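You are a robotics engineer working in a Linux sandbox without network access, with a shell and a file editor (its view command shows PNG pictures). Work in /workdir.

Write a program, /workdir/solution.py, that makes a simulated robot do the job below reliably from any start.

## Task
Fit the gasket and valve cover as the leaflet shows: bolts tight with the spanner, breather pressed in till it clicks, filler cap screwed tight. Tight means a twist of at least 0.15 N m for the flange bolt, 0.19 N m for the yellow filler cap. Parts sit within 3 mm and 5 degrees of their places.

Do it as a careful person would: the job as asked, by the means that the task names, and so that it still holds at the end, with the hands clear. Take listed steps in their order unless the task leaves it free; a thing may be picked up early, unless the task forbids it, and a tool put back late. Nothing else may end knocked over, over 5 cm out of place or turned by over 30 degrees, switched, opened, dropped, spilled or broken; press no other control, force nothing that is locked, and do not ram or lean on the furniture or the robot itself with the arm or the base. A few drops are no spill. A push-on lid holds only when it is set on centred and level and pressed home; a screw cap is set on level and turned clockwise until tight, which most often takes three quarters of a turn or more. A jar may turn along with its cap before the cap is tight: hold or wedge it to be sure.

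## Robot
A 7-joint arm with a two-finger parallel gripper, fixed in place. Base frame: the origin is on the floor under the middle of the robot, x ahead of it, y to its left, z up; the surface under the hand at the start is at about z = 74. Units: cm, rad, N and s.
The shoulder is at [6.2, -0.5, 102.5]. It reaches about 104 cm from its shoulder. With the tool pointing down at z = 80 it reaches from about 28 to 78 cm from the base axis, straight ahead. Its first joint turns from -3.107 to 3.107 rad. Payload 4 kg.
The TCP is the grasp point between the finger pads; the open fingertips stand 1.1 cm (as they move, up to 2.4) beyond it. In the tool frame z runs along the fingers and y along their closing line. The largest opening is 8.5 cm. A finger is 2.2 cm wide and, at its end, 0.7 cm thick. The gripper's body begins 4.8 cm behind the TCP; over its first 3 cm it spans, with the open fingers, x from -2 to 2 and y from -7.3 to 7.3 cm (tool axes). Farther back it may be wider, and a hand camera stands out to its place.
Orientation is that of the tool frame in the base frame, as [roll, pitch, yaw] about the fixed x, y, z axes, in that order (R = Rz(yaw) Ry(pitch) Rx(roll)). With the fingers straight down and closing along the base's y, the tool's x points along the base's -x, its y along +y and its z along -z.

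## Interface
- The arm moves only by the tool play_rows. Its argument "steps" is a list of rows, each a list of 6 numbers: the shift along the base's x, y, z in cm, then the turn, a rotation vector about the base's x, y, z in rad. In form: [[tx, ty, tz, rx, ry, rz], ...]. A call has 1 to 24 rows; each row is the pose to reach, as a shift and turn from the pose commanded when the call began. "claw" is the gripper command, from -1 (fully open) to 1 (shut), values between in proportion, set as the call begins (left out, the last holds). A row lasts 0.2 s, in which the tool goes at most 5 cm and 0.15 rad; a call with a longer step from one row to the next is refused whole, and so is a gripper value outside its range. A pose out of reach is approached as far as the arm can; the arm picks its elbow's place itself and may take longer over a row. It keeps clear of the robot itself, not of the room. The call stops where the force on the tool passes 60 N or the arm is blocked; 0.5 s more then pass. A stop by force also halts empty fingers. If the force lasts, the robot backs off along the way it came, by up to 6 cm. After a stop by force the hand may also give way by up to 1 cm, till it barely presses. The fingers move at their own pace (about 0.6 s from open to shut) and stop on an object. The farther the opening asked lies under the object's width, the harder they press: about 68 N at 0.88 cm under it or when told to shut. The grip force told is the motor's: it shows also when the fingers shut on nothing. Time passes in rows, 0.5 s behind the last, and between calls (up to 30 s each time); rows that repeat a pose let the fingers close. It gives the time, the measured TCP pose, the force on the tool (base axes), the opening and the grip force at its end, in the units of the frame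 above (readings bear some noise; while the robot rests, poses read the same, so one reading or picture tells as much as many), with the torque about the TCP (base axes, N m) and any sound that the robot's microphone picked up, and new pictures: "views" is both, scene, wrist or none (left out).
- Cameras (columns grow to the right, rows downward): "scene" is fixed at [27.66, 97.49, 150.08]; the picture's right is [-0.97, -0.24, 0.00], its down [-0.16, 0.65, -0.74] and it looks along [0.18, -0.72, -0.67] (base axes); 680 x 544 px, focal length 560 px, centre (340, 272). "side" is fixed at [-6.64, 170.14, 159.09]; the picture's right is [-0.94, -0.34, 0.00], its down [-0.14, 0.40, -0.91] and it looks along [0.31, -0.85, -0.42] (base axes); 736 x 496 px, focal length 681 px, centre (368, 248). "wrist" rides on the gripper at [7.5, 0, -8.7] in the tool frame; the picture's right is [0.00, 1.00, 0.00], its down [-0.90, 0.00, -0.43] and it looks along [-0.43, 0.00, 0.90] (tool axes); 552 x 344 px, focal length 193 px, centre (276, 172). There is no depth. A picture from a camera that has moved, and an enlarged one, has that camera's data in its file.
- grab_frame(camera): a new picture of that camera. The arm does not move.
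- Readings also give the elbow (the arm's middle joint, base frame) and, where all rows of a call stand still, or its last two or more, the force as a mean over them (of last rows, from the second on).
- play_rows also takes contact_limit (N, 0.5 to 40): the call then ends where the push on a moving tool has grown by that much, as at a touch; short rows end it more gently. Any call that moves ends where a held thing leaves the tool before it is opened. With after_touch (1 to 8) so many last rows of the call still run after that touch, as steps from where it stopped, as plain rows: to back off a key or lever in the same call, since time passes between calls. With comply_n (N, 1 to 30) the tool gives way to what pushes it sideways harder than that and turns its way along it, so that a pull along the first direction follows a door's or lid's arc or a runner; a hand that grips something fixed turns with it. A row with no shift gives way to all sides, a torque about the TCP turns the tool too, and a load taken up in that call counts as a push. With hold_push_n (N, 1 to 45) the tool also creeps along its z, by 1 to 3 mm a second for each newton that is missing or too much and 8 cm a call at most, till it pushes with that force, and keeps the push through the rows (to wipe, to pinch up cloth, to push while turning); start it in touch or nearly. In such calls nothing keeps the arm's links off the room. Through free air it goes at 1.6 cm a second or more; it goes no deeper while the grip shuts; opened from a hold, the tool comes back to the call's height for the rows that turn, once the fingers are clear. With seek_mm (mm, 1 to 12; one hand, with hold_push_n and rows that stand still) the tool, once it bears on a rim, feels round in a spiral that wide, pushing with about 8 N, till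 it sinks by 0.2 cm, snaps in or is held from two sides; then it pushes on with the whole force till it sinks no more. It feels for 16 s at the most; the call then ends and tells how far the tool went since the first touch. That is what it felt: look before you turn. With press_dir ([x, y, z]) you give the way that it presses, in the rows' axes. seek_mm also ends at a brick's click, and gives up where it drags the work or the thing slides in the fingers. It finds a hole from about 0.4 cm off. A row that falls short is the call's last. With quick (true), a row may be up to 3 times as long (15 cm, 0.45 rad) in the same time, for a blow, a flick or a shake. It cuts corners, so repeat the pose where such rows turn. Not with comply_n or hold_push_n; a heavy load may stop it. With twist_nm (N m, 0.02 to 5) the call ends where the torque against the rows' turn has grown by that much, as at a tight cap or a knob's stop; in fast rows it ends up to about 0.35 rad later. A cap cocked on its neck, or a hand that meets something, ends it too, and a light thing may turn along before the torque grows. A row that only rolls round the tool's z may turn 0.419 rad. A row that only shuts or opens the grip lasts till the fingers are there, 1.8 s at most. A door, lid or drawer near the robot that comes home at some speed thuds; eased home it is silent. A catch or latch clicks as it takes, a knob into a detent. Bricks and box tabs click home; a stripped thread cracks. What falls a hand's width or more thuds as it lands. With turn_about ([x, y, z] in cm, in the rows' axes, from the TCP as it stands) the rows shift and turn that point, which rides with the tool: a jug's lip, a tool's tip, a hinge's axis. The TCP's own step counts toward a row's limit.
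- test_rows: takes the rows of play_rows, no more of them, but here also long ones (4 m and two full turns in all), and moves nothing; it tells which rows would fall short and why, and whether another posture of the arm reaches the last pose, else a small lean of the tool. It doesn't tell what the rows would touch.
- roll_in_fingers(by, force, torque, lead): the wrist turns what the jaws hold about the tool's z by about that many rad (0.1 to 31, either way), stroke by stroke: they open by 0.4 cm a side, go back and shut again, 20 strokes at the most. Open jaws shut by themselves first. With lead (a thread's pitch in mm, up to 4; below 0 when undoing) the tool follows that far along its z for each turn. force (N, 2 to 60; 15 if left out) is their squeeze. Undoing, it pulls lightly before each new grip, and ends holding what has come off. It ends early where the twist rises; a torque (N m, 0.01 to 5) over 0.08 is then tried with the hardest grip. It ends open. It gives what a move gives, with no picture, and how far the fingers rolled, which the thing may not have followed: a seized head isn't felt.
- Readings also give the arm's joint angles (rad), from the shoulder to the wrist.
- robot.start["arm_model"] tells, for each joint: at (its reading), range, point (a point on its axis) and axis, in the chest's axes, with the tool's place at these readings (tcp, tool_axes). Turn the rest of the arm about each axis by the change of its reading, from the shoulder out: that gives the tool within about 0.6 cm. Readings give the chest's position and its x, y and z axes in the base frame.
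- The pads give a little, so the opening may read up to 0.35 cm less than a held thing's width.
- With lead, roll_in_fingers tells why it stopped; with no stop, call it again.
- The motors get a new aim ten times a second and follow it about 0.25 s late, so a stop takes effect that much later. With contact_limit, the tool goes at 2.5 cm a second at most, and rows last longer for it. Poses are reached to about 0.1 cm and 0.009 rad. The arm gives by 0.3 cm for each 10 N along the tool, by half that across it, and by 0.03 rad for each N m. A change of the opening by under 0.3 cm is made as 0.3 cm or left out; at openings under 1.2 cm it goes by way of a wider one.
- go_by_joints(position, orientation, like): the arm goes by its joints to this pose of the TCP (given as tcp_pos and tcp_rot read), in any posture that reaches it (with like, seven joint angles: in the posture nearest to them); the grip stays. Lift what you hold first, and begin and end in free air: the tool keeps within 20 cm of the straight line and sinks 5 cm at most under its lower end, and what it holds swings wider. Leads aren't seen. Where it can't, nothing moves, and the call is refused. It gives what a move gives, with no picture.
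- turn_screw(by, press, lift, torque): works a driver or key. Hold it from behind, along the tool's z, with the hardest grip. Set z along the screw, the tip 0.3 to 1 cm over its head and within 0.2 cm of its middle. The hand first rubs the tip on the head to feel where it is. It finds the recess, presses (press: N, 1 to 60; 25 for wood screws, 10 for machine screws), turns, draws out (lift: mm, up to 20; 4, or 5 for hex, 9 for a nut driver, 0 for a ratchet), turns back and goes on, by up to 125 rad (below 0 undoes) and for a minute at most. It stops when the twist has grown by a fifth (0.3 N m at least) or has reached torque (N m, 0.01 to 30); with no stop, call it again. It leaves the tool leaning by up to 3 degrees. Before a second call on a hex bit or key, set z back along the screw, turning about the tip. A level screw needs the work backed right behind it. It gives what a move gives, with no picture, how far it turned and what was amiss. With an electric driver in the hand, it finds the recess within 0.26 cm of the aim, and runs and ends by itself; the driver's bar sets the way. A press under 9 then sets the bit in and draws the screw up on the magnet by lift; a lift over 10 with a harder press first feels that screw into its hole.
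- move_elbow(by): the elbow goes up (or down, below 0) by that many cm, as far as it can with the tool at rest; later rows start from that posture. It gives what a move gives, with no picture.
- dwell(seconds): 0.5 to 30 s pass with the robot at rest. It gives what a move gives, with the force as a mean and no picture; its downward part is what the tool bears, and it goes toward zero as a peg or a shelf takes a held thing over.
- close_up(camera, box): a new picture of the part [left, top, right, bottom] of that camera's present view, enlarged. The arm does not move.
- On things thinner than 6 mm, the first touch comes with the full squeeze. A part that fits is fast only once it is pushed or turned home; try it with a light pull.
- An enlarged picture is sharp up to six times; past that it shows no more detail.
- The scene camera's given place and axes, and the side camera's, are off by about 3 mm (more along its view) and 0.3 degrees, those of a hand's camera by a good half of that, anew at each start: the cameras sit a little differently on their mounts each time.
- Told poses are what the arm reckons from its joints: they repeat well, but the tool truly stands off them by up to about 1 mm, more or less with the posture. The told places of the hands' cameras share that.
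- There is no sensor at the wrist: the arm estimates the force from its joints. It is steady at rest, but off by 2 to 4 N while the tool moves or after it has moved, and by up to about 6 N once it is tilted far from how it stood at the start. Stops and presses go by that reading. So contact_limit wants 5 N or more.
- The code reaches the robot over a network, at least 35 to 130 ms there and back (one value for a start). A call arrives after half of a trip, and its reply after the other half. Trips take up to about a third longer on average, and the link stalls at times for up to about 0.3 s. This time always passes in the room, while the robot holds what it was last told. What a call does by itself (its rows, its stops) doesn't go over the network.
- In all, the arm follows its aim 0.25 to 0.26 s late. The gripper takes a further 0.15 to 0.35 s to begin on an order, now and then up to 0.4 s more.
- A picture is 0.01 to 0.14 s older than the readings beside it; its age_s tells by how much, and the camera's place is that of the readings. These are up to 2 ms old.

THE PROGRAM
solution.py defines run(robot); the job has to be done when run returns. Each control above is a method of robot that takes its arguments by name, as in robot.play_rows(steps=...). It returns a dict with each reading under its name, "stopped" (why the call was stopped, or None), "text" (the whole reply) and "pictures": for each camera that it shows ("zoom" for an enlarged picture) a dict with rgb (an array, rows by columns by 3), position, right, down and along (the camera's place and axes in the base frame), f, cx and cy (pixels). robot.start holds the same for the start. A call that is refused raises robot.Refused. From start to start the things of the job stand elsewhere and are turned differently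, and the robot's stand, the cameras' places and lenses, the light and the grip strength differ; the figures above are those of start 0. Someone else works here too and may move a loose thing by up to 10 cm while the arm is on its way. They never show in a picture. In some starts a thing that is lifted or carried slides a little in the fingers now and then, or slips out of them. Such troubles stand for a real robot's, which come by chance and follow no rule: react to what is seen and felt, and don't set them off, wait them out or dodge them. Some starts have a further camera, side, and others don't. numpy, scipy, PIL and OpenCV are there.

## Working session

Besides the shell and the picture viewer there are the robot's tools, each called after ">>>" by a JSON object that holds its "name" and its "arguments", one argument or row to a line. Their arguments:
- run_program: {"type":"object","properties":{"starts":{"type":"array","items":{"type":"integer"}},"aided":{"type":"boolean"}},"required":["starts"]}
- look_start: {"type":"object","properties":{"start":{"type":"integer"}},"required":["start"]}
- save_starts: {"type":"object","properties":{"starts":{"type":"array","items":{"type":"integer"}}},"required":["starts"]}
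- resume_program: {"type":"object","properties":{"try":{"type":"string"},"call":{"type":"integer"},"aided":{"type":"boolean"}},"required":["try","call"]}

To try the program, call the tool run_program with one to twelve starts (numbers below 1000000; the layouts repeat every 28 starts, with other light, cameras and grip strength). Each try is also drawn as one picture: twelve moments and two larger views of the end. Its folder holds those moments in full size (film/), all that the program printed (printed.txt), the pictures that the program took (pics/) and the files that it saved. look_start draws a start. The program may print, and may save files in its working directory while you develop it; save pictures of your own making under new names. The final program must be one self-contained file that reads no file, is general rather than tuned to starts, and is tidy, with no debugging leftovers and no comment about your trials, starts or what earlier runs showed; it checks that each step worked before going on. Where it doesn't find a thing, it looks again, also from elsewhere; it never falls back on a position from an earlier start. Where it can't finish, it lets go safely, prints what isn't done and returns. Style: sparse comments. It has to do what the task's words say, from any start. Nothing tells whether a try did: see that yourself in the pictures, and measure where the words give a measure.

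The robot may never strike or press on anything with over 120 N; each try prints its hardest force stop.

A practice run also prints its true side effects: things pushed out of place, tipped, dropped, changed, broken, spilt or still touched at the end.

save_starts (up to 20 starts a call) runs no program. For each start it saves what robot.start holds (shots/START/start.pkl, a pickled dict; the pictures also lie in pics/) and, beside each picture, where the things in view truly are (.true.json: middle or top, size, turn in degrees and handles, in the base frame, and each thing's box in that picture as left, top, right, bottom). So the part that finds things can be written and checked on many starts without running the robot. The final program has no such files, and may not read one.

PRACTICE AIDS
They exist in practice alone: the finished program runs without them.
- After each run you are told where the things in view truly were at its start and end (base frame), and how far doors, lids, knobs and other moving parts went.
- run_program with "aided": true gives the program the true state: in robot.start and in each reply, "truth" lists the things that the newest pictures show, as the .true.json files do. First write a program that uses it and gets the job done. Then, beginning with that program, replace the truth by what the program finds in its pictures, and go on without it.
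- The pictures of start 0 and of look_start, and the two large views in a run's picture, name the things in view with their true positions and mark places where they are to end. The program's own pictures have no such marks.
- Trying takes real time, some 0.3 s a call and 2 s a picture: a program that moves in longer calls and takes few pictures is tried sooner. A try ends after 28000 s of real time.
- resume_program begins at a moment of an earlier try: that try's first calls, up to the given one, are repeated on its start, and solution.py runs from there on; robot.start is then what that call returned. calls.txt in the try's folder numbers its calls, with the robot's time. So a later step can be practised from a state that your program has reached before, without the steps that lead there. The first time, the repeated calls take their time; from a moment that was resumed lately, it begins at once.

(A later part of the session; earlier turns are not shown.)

```bash
cd /workdir; cat src/g_holds.py
```

```text
# ---------------------------------------------------------------- ways to hold things

UPRIGHT = rot(Y * np.pi / 2)
HOVER = 4.0


def pinch(at, yaw, lean, width):
    """The tool pose whose pads reach down to the point at, the hand leaning towards its camera."""
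    pose = down(ORIGIN, yaw).turned(np.cross(Z, heading(yaw)) * lean)
    middle, corner = pose([[0.65 * np.clip(k * lean, -1, 1), 0, fingertip(width) - 0.45] for k in (1.2, 1e3)])
    return pose.shifted(at - np.r_[middle[:2], corner[2] - 0.45])


def between_pads(point, width, depth):
    return abs(point[0]) < 0.9 and point[2] < fingertip(width) - depth


class Hold:
    """tool is the grasp in the thing's frame, held the thing in the tool's frame once the jaws have squared it.

    A hold that is not direct serves only to lay the thing down somewhere better.
    """

    def __init__(self, tool, width, gape, cost, squared=None, direct=True):
        self.tool, self.width, self.gape, self.cost, self.direct = tool, width, gape, cost, direct
        self.held = (squared or tool).inv()


def gasket_holds():
    sites = ([(-4.72, y, 0) for y in (4.3, -4.3)] + [(4.72, 0, 1)] + [(-4.72, y, 3) for y in (0, 6.8, -6.8)]
             + [(4.72, y, 3) for y in (2.8, -2.8, 9, -9)] + [(x, y, 4) for x in (0, 2.3, -2.3) for y in (-12.1, 12.1)])
    body = Boxes(gasket.boxes(Pose()))
    for (x, y, cost), side, lean in product(sites, (-1, 1), np.arange(-4, 5) * 0.3):
        yaw, width = (side * np.pi / 2, 1.35) if abs(x) > 4 else ((side + 1) * np.pi / 2, 1.55)
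        for depth, gape, extra in ((0.1, 3.0, 0), (-0.07, width + 0.9, 2 + 2 * abs(lean)), (0.6, 3.0, 1)):
            tool, direct = pinch([x, y, -depth], yaw, lean, width), abs(lean) < 0.4 and cost < 3 and depth < 0.5
            if body.gaps(carried(tool, hand_spheres(gape))).min() > 0.1:
                yield Hold(tool, width, gape, cost + extra + (side * y > 0) + 3 * abs(lean), direct=direct)


def cover_holds():
    for lean, quarter in product(np.radians([0, -8, 8, -16, 16, -24, 24, -32, 32, -40, -48]), range(4)):
        width, gape, cost = (4.0, 6.2, 0) if quarter % 2 else (8.0, FULLY_OPEN, 2.5)
        yield Hold(pinch([0, -0.3, 3.65], quarter * np.pi / 2, lean, width), width, gape, cost + 3 * abs(lean))
    body = Boxes(cover.boxes(Pose()))
    for (x, y), yaw, lean in product(BOLT_HOLES, (0, np.pi), np.arange(24) * np.pi / 12):
        tool = down(ORIGIN, yaw).turned(Y * lean)
        tool = tool.shifted([x, y, 2.0] - tool(Z * (fingertip(2.25) - 1.1)))
        if body.gaps(carried(tool, hand_spheres(4.2))).min() > 0.15:
            yield Hold(tool, 2.25, 4.2, 3 + 0.6 * abs(y), direct=False)


def cap_holds():
    for yaw, lean, skew in product((0, np.pi), (0, -0.25, 0.25, -0.5, 0.5, -0.75), (0, 0.35, -0.35)):
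        square = pinch([0, 0, 2.3], yaw, lean, 1.2)
        yield Hold(flat(ORIGIN, skew) * square, 1.2, 3.0 + 2 * abs(skew), 2 * abs(lean) + 3 * abs(skew), square)
    for k, lean in product(range(12), np.arange(-11, 13) * np.pi / 12):
        width, tool = (4.6, 5.15)[k % 2], pinch(ORIGIN, k * np.pi / 6, lean, 5)
        tool = tool.shifted(1.55 * Z - tool(Z * (fingertip(width) - 0.75)))
        yield Hold(tool, width, width + 1.6, 1.5 + k % 2 + 2 * abs(lean), direct=abs(lean) < 0.8)


def spanner_holds():
    for side in (Pose(), OVER):
        for x, lean in ((-5.2, 0.0), (-5.2, 0.3), (-5.2, 0.45), (-5.2, 0.6), (-7.4, -0.35), (-9.0, -0.55), (-9.0, -0.75)):
            yield Hold(side * pinch([x, 0, -0.71], 0, lean, 0.9), 0.9, 2.6, abs(lean))
        for x, yaw, lean, roll, depth, gape in product((-7.4, -5.2, -9.8, -2.8, -12.4), (0, np.pi), (0, -0.3, 0.3, -0.6, 0.6),
                                                       (0, 0.1, -0.1), (0.7, 0.41, 0.24), (2.6, 1.7)):
            square = pinch([x, 0, -depth], yaw, lean, 0.8)
            cost = 5 + 0.3 * abs(x + 7) + 2 * abs(lean) + 20 * abs(roll) - 3 * depth - gape
            yield Hold(side * Pose(R=rot(X * roll)) * square, 1.0 + 0.03 * x, gape, cost, side * square, direct=False)


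def stick_holds():
    for x, yaw, lean, roll, depth, gape in product((0, -3, 3, -5.5, 5.5), (0, np.pi), (0, -0.45, 0.45, -0.9, 0.9),
                                                   (0, 0.35, -0.35, 0.7, -0.7, 1.1, -1.1), (1.1, 0.6, 0.25), (3.8, 2.4)):
        square = pinch([x, 0, -depth], yaw, lean, 0.65)
        cost = 5 + 0.15 * abs(x) + abs(lean) + 1.5 * abs(roll) - depth - 0.8 * gape
        yield Hold(Pose(R=rot(X * roll)) * square, 0.65, gape, cost, square, direct=False)


def flange_holds():
    """Holds that leave a bolt's shank free, so that it can be let down onto its thread instead of dropped."""
    for (lean, x), depth, room in product(((0.1, -0.5), (0.25, -0.45), (0.4, -0.38), (0.52, -0.33), (0.64, -0.3)),
                                          (0.64, 0.54), (1.3, 0.7)):
        yield Hold(pinch([x, 0, -depth], np.pi, lean, 1.32), 1.32, 1.32 + room, 2 * lean + 10 * (0.64 - depth) + 1.3 - room)


def rod_holds(sites, ends, direct):
    """Holds across a bolt or breather at sites (x of the pads, x of what they pinch, width, depths), and between its ends.

    Any direct ones are at the first site, with the camera on the side that will be up.
    """
    rolls = [0.1, -0.1, 0.2, -0.2] + list(np.arange(1, 12) * np.pi / 6)
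    turns = [(skew, 0) for skew in (0, 0.3, -0.3, 0.6, -0.6)] + [(0, roll) for roll in rolls]
    for (k, (x, pinched, width, depths)), yaw, lean in product(enumerate(sites), (np.pi, 0),
                                                               (1.25, 0.85, 0.5, 0.25, 0.05, -0.25, -0.5, -0.75)):
        place = x + (k == 0) * np.sign(x) * 0.3 * np.sin(2 * abs(lean))
        for depth in depths[:1 if lean > 0.5 else None]:
            square = pinch([place, 0, -depth], yaw, lean, width)
            cost = 0.8 * abs(lean - 0.3) + 4 * (depths[0] - depth) + 1.5 * (k > 0) + (lean > 0.5)
            if k and not between_pads(square.inv()(X * pinched), width, 0.1):
                continue
            for (skew, roll), room in product(turns, (1.3, 0.7)):
                if not (k and abs(skew) > 0.3) and (roll < 0.3 or (depth, room) == (depths[0], 1.3)):
                    yield Hold(Pose(R=rot(X * roll)) * square.turned(Z * skew, X * place), width,
                               room + 2.2 * np.tan(abs(skew)) + width / np.cos(skew),
                               cost + 4 * abs(skew) + 8 * min(abs(roll), 0.3) + 1.3 - room,
                               square, direct and k == 0 and yaw > 0 and lean > 0)
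    length = ends[1] - ends[0]
    for yaw, aside, lean, depth in product((-np.pi / 2, np.pi / 2), (0, -0.35, 0.35, -0.65, 0.65),
                                           (0, -0.12, 0.12, -0.25, 0.25, -0.37, 0.37, -0.5, 0.5, -0.75), (0.5, 0.28, 0.12)):
        tool = pinch([sum(ends) / 2, aside, -depth], yaw, lean, length)
        if between_pads(tool.inv().p, length, 0.03):
            yield Hold(tool, length, length + 1.3, 3.5 + abs(lean) + 2 * abs(aside) - depth, direct=False)


HOLDS = {part: sorted(holds, key=lambda hold: hold.cost) for part, holds in (
    (gasket, gasket_holds()), (cover, cover_holds()), (cap, cap_holds()), (spanner, spanner_holds()),
    (stick, stick_holds()),
    (bolt, [*flange_holds(), *rod_holds([(1.3, 1.3, 0.58, (0.42, 0.3, 0.18)), (3.0, 3.0, 0.58, (0.28, 0.14)),
                                         (4.2, 3.7, 0.58, (0.2, 0.12)), (-0.7, -0.1, 1.32, (0.55, 0.35))],
                                        (-0.83, 4.3), direct=False)]),
    (breather, rod_holds([(-1.45, -1.0, 1.9, (0.75, 0.5, 0.25)), (-3.4, -3.0, 1.0, (0.7, 0.3)),
                          (1.35, 0.75, 1.17, (0.7, 0.3))], (-3.4, 1.2), direct=True)))}


def way_out(tool):
    """The steepest direction in which the fingers pass by what is between them."""
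    return unit(Z - tool.R[:, 1] * tool.R[2, 1])


def ease(pose, obstacles, widths, rise=HOVER, clearance=0.04):
    """How awkward it is to come down to pose, and the posture above it; None if it cannot be done."""
    if pose.R[2, 2] > 0.1 or abs(pose.R[2, 1]) > 0.85:
        return None
    spheres, up = np.vstack([hand_spheres(round(w, 1)) for w in widths]), way_out(pose)
    needed = clearance + 0.6 * ramp(spheres[:, 2], 0.0, -7.0)
    tips = spheres[spheres[:, 2] > 0]
    if obstacles.gaps(carried(pose, tips)).min() < clearance:
        return None
    gaps = obstacles.gaps(carried(pose, spheres)) - needed
    q = posture(pose) if gaps.min() >= 0 else None
    above = None if q is None else follow(q, between(pose, pose.shifted(rise * up), 2))
    if above is None or obstacles.to_arm(q, HAND_BODY) < 0.6 or obstacles.to_arm(above, spheres) < 0.3:
        return None
    passing = min(obstacles.gaps(carried(pose.shifted(d * up), tips)).min() for d in (0.35, rise / 2))
    tight = max(1.0 - gaps[spheres[:, 2] < -2].min(), 0) + 4 * max(0.35 - passing, 0)
    return (max(awkwardness(q), awkwardness(above)) + tight, above) if passing > min(clearance, 0) else None


def easiest(goals, held, obstacles, widths, **options):
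    """The goal to which a held thing is brought most easily, as (cost, goal, posture above it); or None."""
    ways = [(ease(goal * held.inv(), obstacles, widths, **options), goal) for goal in goals]
    return min(((way[0], goal, way[1]) for way, goal in ways if way), key=lambda w: w[0], default=None)


def choose_hold(holds, thing, obstacles, onward, **options):
    """The best of the holds as (cost, hold, posture above it), or None; onward gives a hold's later cost, or None."""
    best, feasible = None, 0
    for hold in holds:
        if best and hold.cost >= best[0] or feasible > 15:
            break
        way = ease(thing * hold.tool, obstacles, (hold.width, hold.gape), **options)
        later = way and onward(hold, obstacles)
        feasible += later is not None
        if later is not None and (not best or hold.cost + way[0] + later < best[0]):
            best = hold.cost + way[0] + later, hold, way[1]
    return best


def within_grasp(holds, thing, obstacles):
    return any(ease(thing * hold.tool, obstacles, (hold.width, hold.gape)) for hold in holds)


def touches(points):
    """Tool poses that rest the shut fingertips on any of the points, the most upright first."""
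    tilts = [ORIGIN] + [lean * heading(k * np.pi / 4) for lean in (0.2, 0.45, 0.75) for k in range(8)]
    for tilt, point, k in product(tilts, points, range(12)):
        pose = down(ORIGIN, bearing(point) + k * np.pi / 6).turned(tilt)
        tips = pose(hand_spheres(0)[:, :3]) - 0.33 * Z
        yield pose.shifted(point - tips[tips[:, 2] < tips[:, 2].min() + 0.1].mean(0))


def upright_at(point):
    return [Pose(point, rot(Z * a) @ UPRIGHT) for a in np.radians(np.arange(0, 360, 15))]
```

```bash
cd /workdir; cat src/i_job.py
```

```text
# ---------------------------------------------------------------- the job

BOLT_TWIST, CAP_TWIST = 0.5, 0.6
BOLT_TIP = np.array([4.3, 0, 0])
THREAD, PITCH, CAP_PITCH = 0.55, 0.1, 0.4
HEX_TOP, HEX_ACROSS = 0.83, 0.98
JAW_HEIGHT, JAW_THICK = 0.88, 0.48
STANDOFF, ENGAGED = 2.0, 0.25
NOTCH = np.radians(5)


def jaws_of(pose, up):
    """The frame of a spanner's jaws, whichever side of it is up: x out of their mouth, z towards up."""
    return pose * flat(ORIGIN, JAW_ANGLE) * (Pose() if pose.R[:, 2] @ up > 0 else OVER)


def jaws_at(centre, slope, yaw, off):
    """The jaws drawn off a bolt's centre, the shaft rising by slope."""
    return flat(centre - off * heading(yaw), yaw).turned(np.cross(Z, heading(yaw)) * slope, centre)


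def stroke_start(first, corner):
    """The earliest yaw of a swing at which the jaws fit a head that has a corner at that bearing."""
    return first + 0.05 - (first + 0.05 - corner) % (np.pi / 3)


class Job:
    def __init__(self, robot):
        self.arm = Arm(robot)
        self.bench = Bench(self.arm)
        self.hand = Hand(self.arm, self.bench)
        self.spanner_way, self.corners, self.jaw_height, self.cap_turns = None, {}, JAW_HEIGHT, 0.0

    @property
    def mouths(self):
        return self.bench.fitted[cover][0](np.column_stack([BOLT_HOLES, np.full(len(BOLT_HOLES), BOSS_HEIGHT)]))

    def fix(self, part, thing, seat):
        self.bench.loose[part].remove(thing)
        self.bench.fitted[part].append(seat)

    def unfix(self, part, why):
        self.bench.lost[part] = self.bench.fitted[part].pop().p
        return Trouble("the %s %s" % (part.name, why))

    def seat(self, part):
        return self.bench.head.shifted(GASKET_THICK * Z * (part is cover))

    def seated(self, part):
        """Looks whether the gasket or the cover lies on its seat, and takes note."""
        bench, seat = self.bench, self.seat(part)
        bench.loose[part], bench.fitted[part] = [seat], []
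        bench.lost.pop(part, None)
        views = bench.ear_views(seat.shifted(BOSS_HEIGHT * Z * (part is cover)))
        free = Fit(views, part.shape, seat, (0.5, 0.5, 0.3, 0.05, 0.05, 0.03), 0.5, finest=0.15).pose
        level = Fit(views, part.shape, flat(free.p, free.yaw).at_height(seat.p[2]), FLAT_FREEDOM, 0.2, finest=0.15)
        say('laid', part.name, seat.inv() * free, seat.inv() * level.pose, level.quality, coloured(views, part, seat), part.apart(level.pose, seat), part.apart(free, level.pose), dev_err(part, level.pose), tru(part.name))  # DEV
        there = level.quality * coloured(views, part, level.pose) > 0.43
        if there and part.apart(level.pose, seat) < 0.25 and part.apart(free, level.pose) < 0.9:
            self.fix(part, seat, level.pose)
        return bool(bench.fitted[part])

    def fell_home(self, part):
        return np.linalg.norm((self.bench.lost.get(part, ORIGIN) - self.bench.head.p)[:2]) < 3 and self.seated(part)

    def lay_gasket(self):
        hand, seat = self.hand, self.seat(gasket)
        if self.fell_home(gasket):
            return
        hand.take(gasket, towards([seat.shifted(Z)]))
        hand.carry([seat.shifted(Z)])
        goal = seat * Pose(0.7 * Z, rot(np.cross(seat.inv()(self.arm.pose.p) * X, Z) * 0.013))
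        hand.steer(goal.shifted(Z))
        hand.lower(goal, 6)
        hand.release(2.0)
        if not self.seated(gasket):
            raise Trouble("the gasket does not lie on its seat")

    def lay_cover(self):
        hand, seat = self.hand, self.seat(cover)
        if self.fell_home(cover):
            return
        hand.take(cover, towards([seat]))
        hand.carry([seat])
        hand.steer(seat.shifted(Z))
        left = hand.lower(seat, 10)
        say('lower', left)  # DEV
        hand.release(hand.width + 2.2)
        if not self.seated(cover):
            raise Trouble("the cover does not lie on its seat")

    def stand_over(self, point, yaws, widths, skip, rise):
        """Brings the open fingers over point, as upright as the arm can; returns the pose with their tips on it."""
        arm, obstacles = self.arm, self.bench.obstacles(skip)
        back = np.cross(heading(bearing(point - SHOULDER)), Z)
        for lean in np.arange(0, 0.3, 0.02):
            poses = [down(point + Z * fingertip(widths[0]), yaw).turned(back * lean, point) for yaw in yaws]
            way = easiest(poses, Pose(), obstacles, widths, rise=rise)
            if way:
                say('over', lean, way[2])  # DEV
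                arm.grip(widths[1])
                self.bench.go(way[1].shifted(rise * Z), way[2])
                return way[1]
        raise Trouble("the hand cannot get over a part")

    def feel_in(self):
        self.arm.play([self.arm.aim] * 3, hold_push_n=8, seek_mm=5, press_dir=[0, 0, -1])
        last()  # DEV
        self.hand.check()

    def withdraw(self, width):
        """Lets go of an upright part and backs off it."""
        self.arm.grip(width)
        return self.hand.release(width, Z - 3 * self.arm.pose.R[:, 2])

    def insert_bolt(self, k):
        arm, bench, hand, mouth = self.arm, self.bench, self.hand, self.mouths[k]
        goals, standing = upright_at(mouth + 1.3 * Z), Pose(mouth + THREAD * Z, UPRIGHT)
        if np.linalg.norm((bench.lost.get(bolt, ORIGIN) - mouth)[:2]) < 3 and bench.look(mouth, 20):
            if Fit([arm.snap(mouth, margin=2.5)], BOLT_HEAD, standing, (0.4, 0.3, 0.3, 0.4, 0, 0), 0.4).quality > 0.5:
                del bench.lost[bolt]
                return bench.fitted[bolt].append(standing)
        hand.take(bolt, towards(goals))
        goal = hand.carry(goals)
        for aside in [ORIGIN] + [0.22 * heading(a) for a in np.arange(6) * np.pi / 3]:
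            hand.steer(goal.shifted(3.3 * Z + aside), BOLT_TIP)
            hand.picture(); say('aim', dev_err(bolt, hand.thing), (hand.thing(BOLT_TIP) - mouth))  # DEV
            if hand.lower(goal, 6, beyond=0.6) < 0.5:
                say('drop', hand.thing.p - standing.p); last()  # DEV
                return self.fix(bolt, self.withdraw(hand.width + 1.4), standing)
            say('SEEK', hand.thing(BOLT_TIP) - mouth)  # DEV
            arm.shift((goal.p[2] + 3.5 - hand.thing.p[2]) * Z)
            hand.watch()
        raise Trouble("the bolt did not go into its hole")

    def run_down(self, k):
        """Turns a bolt in with a light grip, only as far as it runs freely."""
        arm, bolts, mouth = self.arm, self.bench.fitted[bolt], self.mouths[k]
        bolts[k] = Pose(mouth, UPRIGHT).at_height(bolts[k].p[2])
        pose = self.stand_over(bolts[k].p + 0.3 * Z, [bearing(mouth - SHOULDER) + 0.52], (HEX_ACROSS, 2.2), bolts[k], 2.0)
        upright, stops = pose.R[2, 2] < -0.9999, 0
        if arm.settle(pose, contact_limit=10):
            raise Trouble("the fingers did not get round the bolt's head")
        if arm.grip(HEX_ACROSS - 0.4) < HEX_ACROSS - 0.2:
            raise self.unfix(bolt, "does not stand in its hole")
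        arm.grip(2.2)
        for _ in range(16 if upright else 60):
            twist = dict(torque=0.06, by=10.4 if upright else 1.05) if stops < 2 else dict(by=1.05)
            stop = arm.call("roll_in_fingers", force=7, lead=10 * PITCH, **twist)
            rolled = arm.reply["fingers rolled"]
            say('rolled', rolled, bool(stop))  # DEV
            sunk = min(rolled / (2 * np.pi) * PITCH, bolts[k].p[2] - mouth[2])
            bolts[k], pose = bolts[k].shifted(-sunk * Z), pose.shifted(-sunk * Z)
            stops = stops + 1 if stop and rolled < 0.7 else int(bool(stop))
            if stops >= 2:
                arm.shift(2 * Z, contact_limit=25)
                if self.bolt_down(k):
                    bolts[k] = Pose(mouth, UPRIGHT)
                    return
            arm.settle(down(pose.p, arm.pose.yaw) if upright else pose, turn=0.14, contact_limit=25)
        raise Trouble("the bolt does not run down")

    def bolt_down(self, k):
        """Whether a bolt's flange is on its boss, by the turns it has made or else by its looks."""
        guess, boss = self.bench.fitted[bolt][k], self.mouths[k][2]
        if guess.p[2] < boss + 0.1:
            return True
        fit = Fit([self.arm.snap(guess.p, margin=2)], BOLT_HEAD, guess, (0.5, 0.06, 0.06, 0.4, 0, 0), 0.5)
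        say('down?', guess.p[2] - boss, fit.pose.p[2] - boss, fit.quality)  # DEV
        return fit.pose.p[2] - boss < 0.4 * (guess.p[2] - boss)

    def fit_bolt(self, k):
        if len(self.bench.fitted[bolt]) == k:
            self.insert_bolt(k)
            if k == 0:
                self.seated(cover)
        if not self.bench.fitted[cover]:
            self.lay_cover()
        self.run_down(k)

    def swing_of(self, k, held, obstacles):
        """The best stretch through which the spanner can turn a bolt, as (cost, slope, first yaw, last yaw); or None."""
        centre, tool = self.mouths[k] + JAW_HEIGHT * Z, jaws_of(held, -Z).inv()
        shaft = carried((tool * held).shifted(-0.23 * Z), balls(np.arange(-15.5, -1.9, 0.5), [-0.4, 0.4], [0], 0.38))
        swings = []
        for slope in (0.06, 0.13, 0.22):
            ways = []
            for yaw in np.arange(0, 2 * np.pi - 0.01, NOTCH):
                way = True
                for jaws in (jaws_at(centre, slope, yaw, off) for off in (0, STANDOFF)):
                    way = (way and obstacles.gaps(carried(jaws, shaft)).min() > 0
                           and ease(jaws * tool, obstacles, (1.0,), 2.0, 0.25))
                ways.append(way)
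            for i, notches in product(range(len(ways)), (14, 13, 11, 9, 7, 5)):
                swing, first, end = (ways * 2)[i:i + notches + 1], (i + notches) * NOTCH, i * NOTCH
                if (all(swing) and np.abs(np.diff([way[1] for way in swing], axis=0)).max() < 1.2
                        and stroke_start(first, self.corners.get(k, first)) > end + 1.5 * NOTCH):
                    cost = max(way[0] for way in swing) + 5 * slope + 14 - notches + 8 * (notches < 13)
                    swings.append((cost, slope, first, end))
            if swings and min(swings)[0] < 6:
                break
        return min(swings, default=None)

    def take_spanner(self, k):
        def onward(hold, obstacles):
            swings = [self.swing_of(n, hold.held, obstacles) for n in range(k, bolt.count)]
            return swings[0] and np.mean([swing[0] if swing else 25 for swing in swings])

        if self.spanner_way is None:
            self.spanner_way = sum((pose.R[:, 0] for pose in self.bench.loose[spanner]), ORIGIN)
        self.hand.take(spanner, onward)

    def return_spanner(self):
        bench, hand = self.bench, self.hand
        places = list(hand.free_places(spanner, None, None))
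        if hand.part:
            hand.put_down([place for place in places if place.R[:, 0] @ self.spanner_way >= 0])
        for _ in range(3):
            thing = hand.locate(spanner, *bench.loose[spanner])
            if min(spanner.apart(thing, place) for place in places) < 2:
                return
            if not hand.move_aside(spanner, thing):
                hand.free(spanner, thing)
        raise Trouble("the spanner is not back on its rest")

    def wielding(self, jaws):
        """The tool pose that puts the spanner's jaws there."""
        return jaws * jaws_of(self.hand.held, -Z).inv()

    def twist(self, centre):
        return self.arm.torque[2] + np.cross(self.arm.pose.p - centre, self.arm.force)[2] / 100

    def bring_spanner(self, k):
        """Brings the spanner's jaws before a bolt; returns their slope and the yaws between which they can swing."""
        hand = self.hand
        for _ in range(5):
            planned = hand.planned
            swing = hand.part and self.swing_of(k, planned, self.bench.obstacles())
            if not swing or spanner.apart(planned, hand.gripped) > 2.5:
                if hand.part:
                    hand.let_go()
                self.take_spanner(k)
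                continue
            _, slope, first, end = swing
            say('swing', np.array(swing))  # DEV
            jaws = jaws_at(self.mouths[k] + self.jaw_height * Z, slope, (first + end) / 2, STANDOFF)
            goal = hand.hover([self.wielding(jaws) * hand.held], 0.0, 2.0)
            hand.watch()
            if hand.planned is planned and not hand.steer(goal):
                return slope, first, end
        raise Trouble("the spanner cannot be brought to a bolt")

    def sight_bolt(self, k):
        """Sees the jaws and the bolt's head in one picture; returns the head's middle and the bearing of a corner."""
        hand, mouth = self.hand, self.mouths[k]
        for _ in range(2):
            hand.check()
            view = self.arm.snap([hand.thing.p, mouth + JAW_HEIGHT * Z], margin=1.4)
            head = Fit([view], BOLT_HEAD, Pose(mouth, UPRIGHT), (0, 0.3, 0.3, 0.3, 0, 0), 0.35)
            if hand.sight([view]) and head.quality > 0.4:
                return head.pose.p + self.jaw_height * Z, hexagon(view, head.pose.p + HEX_TOP * Z, HEX_ACROSS)
            hand.watch()
        raise Trouble("the spanner's jaws are not seen before the bolt")

    def feel_height(self, k, jaws, yaw):
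        """Rests the jaws' tips on the bolt's boss, since pictures tell their height only roughly."""
        arm, hand, boss = self.arm, self.hand, self.mouths[k][2]
        tips, over = np.array([0.8, 0, -JAW_THICK]), jaws(yaw, 1.45)
        resting = self.wielding(over.shifted((boss - over(tips)[2]) * Z)) * hand.held
        arm.shift(0.7 * Z)
        hand.steer(resting.shifted(0.9 * Z))
        hand.lower(resting, 6, beyond=0.5)
        touched = arm.pose
        arm.shift(0.5 * Z)
        arm.line(self.wielding(jaws(yaw, STANDOFF).shifted(0.2 * Z)))
        self.sight_bolt(k)
        self.jaw_height = JAW_HEIGHT - 0.05 + np.clip(jaws_of(touched * hand.held, Z)(tips)[2] - boss, -0.3, 0.5)
        say('felt', self.jaw_height)  # DEV

    def engage(self, jaws, yaw):
        """Slides the jaws onto the head, swaying them from side to side where they butt on it."""
        arm, home = self.arm, self.wielding(jaws(yaw, ENGAGED))
        self.hand.steer(self.wielding(jaws(yaw, 1.6)) * self.hand.held)
        for sway in (0, 0.2, -0.3, 0.4):
            if sway:
                pressed, aside = arm.pose.shifted(0.25 * heading(yaw)), sway * np.cross(Z, heading(yaw))
                arm.play([pressed.shifted(aside * np.sin(a)) for a in np.linspace(0, 2 * np.pi, 22)], contact_limit=20)
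            arm.line(home, step=0.2, contact_limit=10)
            say('engage', sway, jaws(yaw, 0).R.T @ (arm.pose.p - home.p), arm.force)  # DEV
            self.hand.check()
            if np.linalg.norm(arm.pose.p - home.p) < 0.3:
                return True
        return False

    def stroke(self, jaws, yaw, end):
        """Turns the bolt until it is tight or the swing ends, and draws off; returns the yaw, and whether it is tight."""
        twists = [0.0] * 3
        for yaw in np.linspace(yaw, end, int((yaw - end) / NOTCH) + 2)[1:]:
            self.arm.play([self.wielding(jaws(yaw, ENGAGED))] * 3, twist_nm=0.8)
            twists.append(self.twist(jaws(yaw, 0).p))
            tight = max(np.mean(twists[-3:]), twists[-1] / (1.2 if yaw == end else 2)) >= BOLT_TWIST
            if tight:
                break
        say('stroke', np.degrees([yaw, end]), np.round(twists[3:], 2))  # DEV
        return self.disengage(jaws, yaw + 0.02 + 0.08 * np.clip(twists[-1], 0, 1)), tight

    def disengage(self, jaws, yaw):
        """Draws the jaws off the head, easing them to either side where they bind; returns their yaw."""
        for eased in yaw + np.array([0, 0.04, -0.03, 0.08, 0.02, -0.06]):
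            self.arm.play([self.wielding(jaws(eased, ENGAGED))] * 3)
            if not self.arm.line(self.wielding(jaws(eased, STANDOFF)), step=0.4, contact_limit=12):
                return eased
            last(); say('BINDS', eased - yaw)  # DEV
            self.hand.check()
        raise Trouble("the spanner binds on the bolt")

    def tighten(self, k):
        """Takes strokes until two in a row, each with the spanner set on anew, meet the full twist."""
        arm, hand = self.arm, self.hand
        planned, firm = False, 0
        for n in range(16):
            if planned is not hand.planned:
                slope, first, end = self.bring_spanner(k)
                planned, yaw = hand.planned, (first + end) / 2
            centre, self.corners[k] = self.sight_bolt(k)
            start = stroke_start(first, self.corners[k])
            if start < end + 1.5 * NOTCH:
                planned = False
                arm.shift(2 * Z)
                continue
            back = np.r_[np.linspace(yaw, start, 14), start]
            if arm.play([self.wielding(jaws_at(centre, slope, a, STANDOFF)) for a in back]):
                hand.check()
                raise Trouble("the spanner was stopped beside the bolt")
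            centre, corner = self.sight_bolt(k)
            yaw = start + np.clip(wrap(corner - start, np.pi / 3) / 2, -0.05, 0.05)
            say('hex', centre - self.mouths[k], np.degrees([start, yaw]))  # DEV
            jaws = partial(jaws_at, centre, slope)
            engaged = self.engage(jaws, yaw)
            if engaged:
                yaw, tight = self.stroke(jaws, yaw, end)
                firm = firm + 1 if tight else 0
            else:
                arm.line(self.wielding(jaws(yaw, STANDOFF)), step=0.4)
            if firm == 2:
                arm.shift(2 * Z)
                return
            if not engaged or not firm and n % 4 == 3 or DEV.get('feel'):  # DEV
                self.feel_height(k, jaws, yaw)  # DEV
                continue  # DEV
            if not engaged or not firm and n % 4 == 3:
                self.feel_height(k, jaws, yaw)
        raise Trouble("the bolt did not come tight")

    def press(self):
        """Pushes down in small steps until the breather clicks or the push is as hard as it may be."""
        arm, start = self.arm, self.arm.force[2]
        for _ in range(20):
            if "snap" in arm.heard or arm.force[2] - start > 46 or arm.play([arm.aim.shifted(-0.15 * Z)] * 3):
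                break
        say('pressed', arm.heard, arm.force[2] - start, tru('breather'))  # DEV
        arm.shift(Z * 0.012 * max(arm.force[2] - start, 0), step=0.2)

    def insert_breather(self):
        arm, hand = self.arm, self.hand
        goals = upright_at(self.bench.fitted[cover][0](GROMMET))
        hand.take(breather, towards(goals))
        goal = hand.carry(goals, rise=3.0)
        hand.steer(goal.shifted(1.6 * Z), 1.2 * X)
        say('aim', dev_err(breather, hand.thing))  # DEV
        arm.heard = ""
        if hand.lower(goal, 6) > 1.1:
            self.feel_in()
        say('left', hand.thing.p - goal.p)  # DEV
        if hand.thing.p[2] - goal.p[2] > 1.15 or np.linalg.norm((hand.thing.p - goal.p)[:2]) > 0.7:
            raise Trouble("the breather did not go into its grommet")
        self.press()
        say("at", hand.thing.p - goal.p)  # DEV
        self.fix(breather, self.withdraw(hand.width + 1.4), goal)

    def fit_breather(self):
        """Presses the breather in from the grip, and from above where it has not clicked by then."""
        arm, fitted = self.arm, self.bench.fitted[breather]
        if not fitted:
            self.insert_breather()
        if "snap" in arm.heard and not DEV.get('top'):  # DEV
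            return  # DEV
        arm.heard = ""  # DEV
        if "snap" not in arm.heard:
            tip = fitted[0](-3.4 * X)
            pose = self.stand_over(tip, bearing(tip - SHOULDER) + np.array([0, 1.5, -1.5]), (0, 0), fitted[0], 2.0)
            arm.line(pose.shifted(-0.4 * Z), step=0.15, contact_limit=8)
            if arm.pose.p[2] > pose.p[2] - 0.3:
                self.press()
            height = arm.pose.p[2] - pose.p[2]
            say('top press', height)  # DEV
            arm.shift(2 * Z)
            if "snap" not in arm.heard and not -0.25 < height < 0.12:
                raise self.unfix(breather, "did not click in")

    def set_cap(self):
        hand = self.hand
        goals = [flat(self.bench.fitted[cover][0](FILLER - 0.2 * Z), yaw) for yaw in np.arange(12) * np.pi / 6]
        hand.take(cap, towards(goals, rise=2.0))
        goal = hand.carry(goals, rise=2.0)
        hand.steer(goal.shifted(0.7 * Z))
        left = hand.lower(goal, 6)
        say('aim', dev_err(cap, hand.thing), left)  # DEV
        self.fix(cap, hand.release(hand.width + 1.4, 2.8 * Z), goal)
        self.cap_turns = 0.0

    def wind_cap(self, sense):
        """Turns the cap by its rib through one stroke, clockwise for a sense of 1; returns whether it came tight."""
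        arm, fitted, twist = self.arm, self.bench.fitted[cap], 0.0
        arm.roll_to(1.07 * sense + wrap(arm.roll - 1.07 * sense, np.pi))
        if abs(arm.grip(0) - 1.2) > 0.3:
            raise self.unfix(cap, "is not on its neck")
        start = arm.roll
        if arm.roll_to(-sense * np.pi / 2, **(dict(hold_push_n=6, twist_nm=0.5) if sense > 0 else {})):
            last()  # DEV
            for _ in range(8):
                arm.play([arm.aim.turned(-0.02 * Z)] * 3)
                twist = arm.torque[2]
                if twist >= CAP_TWIST:
                    break
            arm.play([arm.pose] * 2)
        last(); say('wound', start - arm.roll, float(twist), tru('cap'))  # DEV
        self.cap_turns += (start - arm.roll) / (2 * np.pi)
        height = self.bench.fitted[cover][0](FILLER)[2] - 0.25 - CAP_PITCH * np.clip(self.cap_turns, 0, 1.5)
        fitted[0] = flat(arm.pose.p, arm.pose.yaw).at_height(height)
        arm.grip(5.6)
        arm.line(down(fitted[0].p + (2.35 + fingertip(1.2)) * Z, arm.aim.yaw))
        return twist >= CAP_TWIST

    def fit_cap(self):
        arm, fitted = self.arm, self.bench.fitted[cap]
        if not fitted:
            self.set_cap()
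        first = bearing(fitted[0].p - SHOULDER) + 1.07
        yaw = first + wrap(fitted[0].yaw - first, np.pi)
        if arm.settle(self.stand_over(fitted[0].p + 2.35 * Z, [yaw], (1.2, 5.6), fitted[0], 1.8), contact_limit=10):
            raise self.unfix(cap, "does not sit level")
        if not any(self.wind_cap(1) for _ in range(7)):
            raise self.unfix(cap, "does not come tight")
        if self.cap_turns < 0.5:
            for _ in range(3):
                self.wind_cap(-1)
            raise self.unfix(cap, "went on askew")
        arm.shift(2.2 * Z)

    def stand_clear(self):
        self.bench.look(self.bench.top([-10, 0, 0]), 42, self.bench.head.yaw)

    def steps(self):
        bolts = range(bolt.count)
        return ([("find the cylinder head", self.bench.find_head), ("find the parts", self.bench.survey),
                 ("lay the gasket", self.lay_gasket), ("lay the cover", self.lay_cover)]
                + [("put in bolt %d" % (k + 1), partial(self.fit_bolt, k)) for k in bolts]
                + [("tighten bolt %d" % (k + 1), partial(self.tighten, k)) for k in bolts]
                + [("put the spanner back", self.return_spanner), ("press the breather in", self.fit_breather),
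                   ("screw the filler cap on", self.fit_cap)])

    def attempt(self, name, step, tries=8):
        """Does a step, getting clear and beginning it anew after each mishap; returns whether it was done."""
        while tries > 0:
            for action in (step, self.hand.let_go):
                try:
                    action()
                except (Trouble, self.arm.robot.Refused) as trouble:
                    print("%s: %s" % (name, trouble))
                    dev_trouble(name, trouble)  # DEV
                    tries -= 4 if isinstance(trouble, Missing) else 1
                else:
                    if action is step:
                        return True
        return False


def run(robot):
    robot = DevRobot(robot)  # DEV
    job = Job(robot)
    steps = job.steps()
    steps = dev_steps(job, steps)  # DEV
    undone, halted = [], False
    for name, step in steps:
        if halted or not job.attempt(name, step):
            undone.append(name)
            halted = halted or "spanner" not in name or job.hand.part is not None
    if job.bench.leaflet and job.hand.part is None:
        job.attempt("stand clear", job.stand_clear)
    print("Not done: " + ", ".join(undone) if undone else "Done.")
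    dev_end(undone)  # DEV
```

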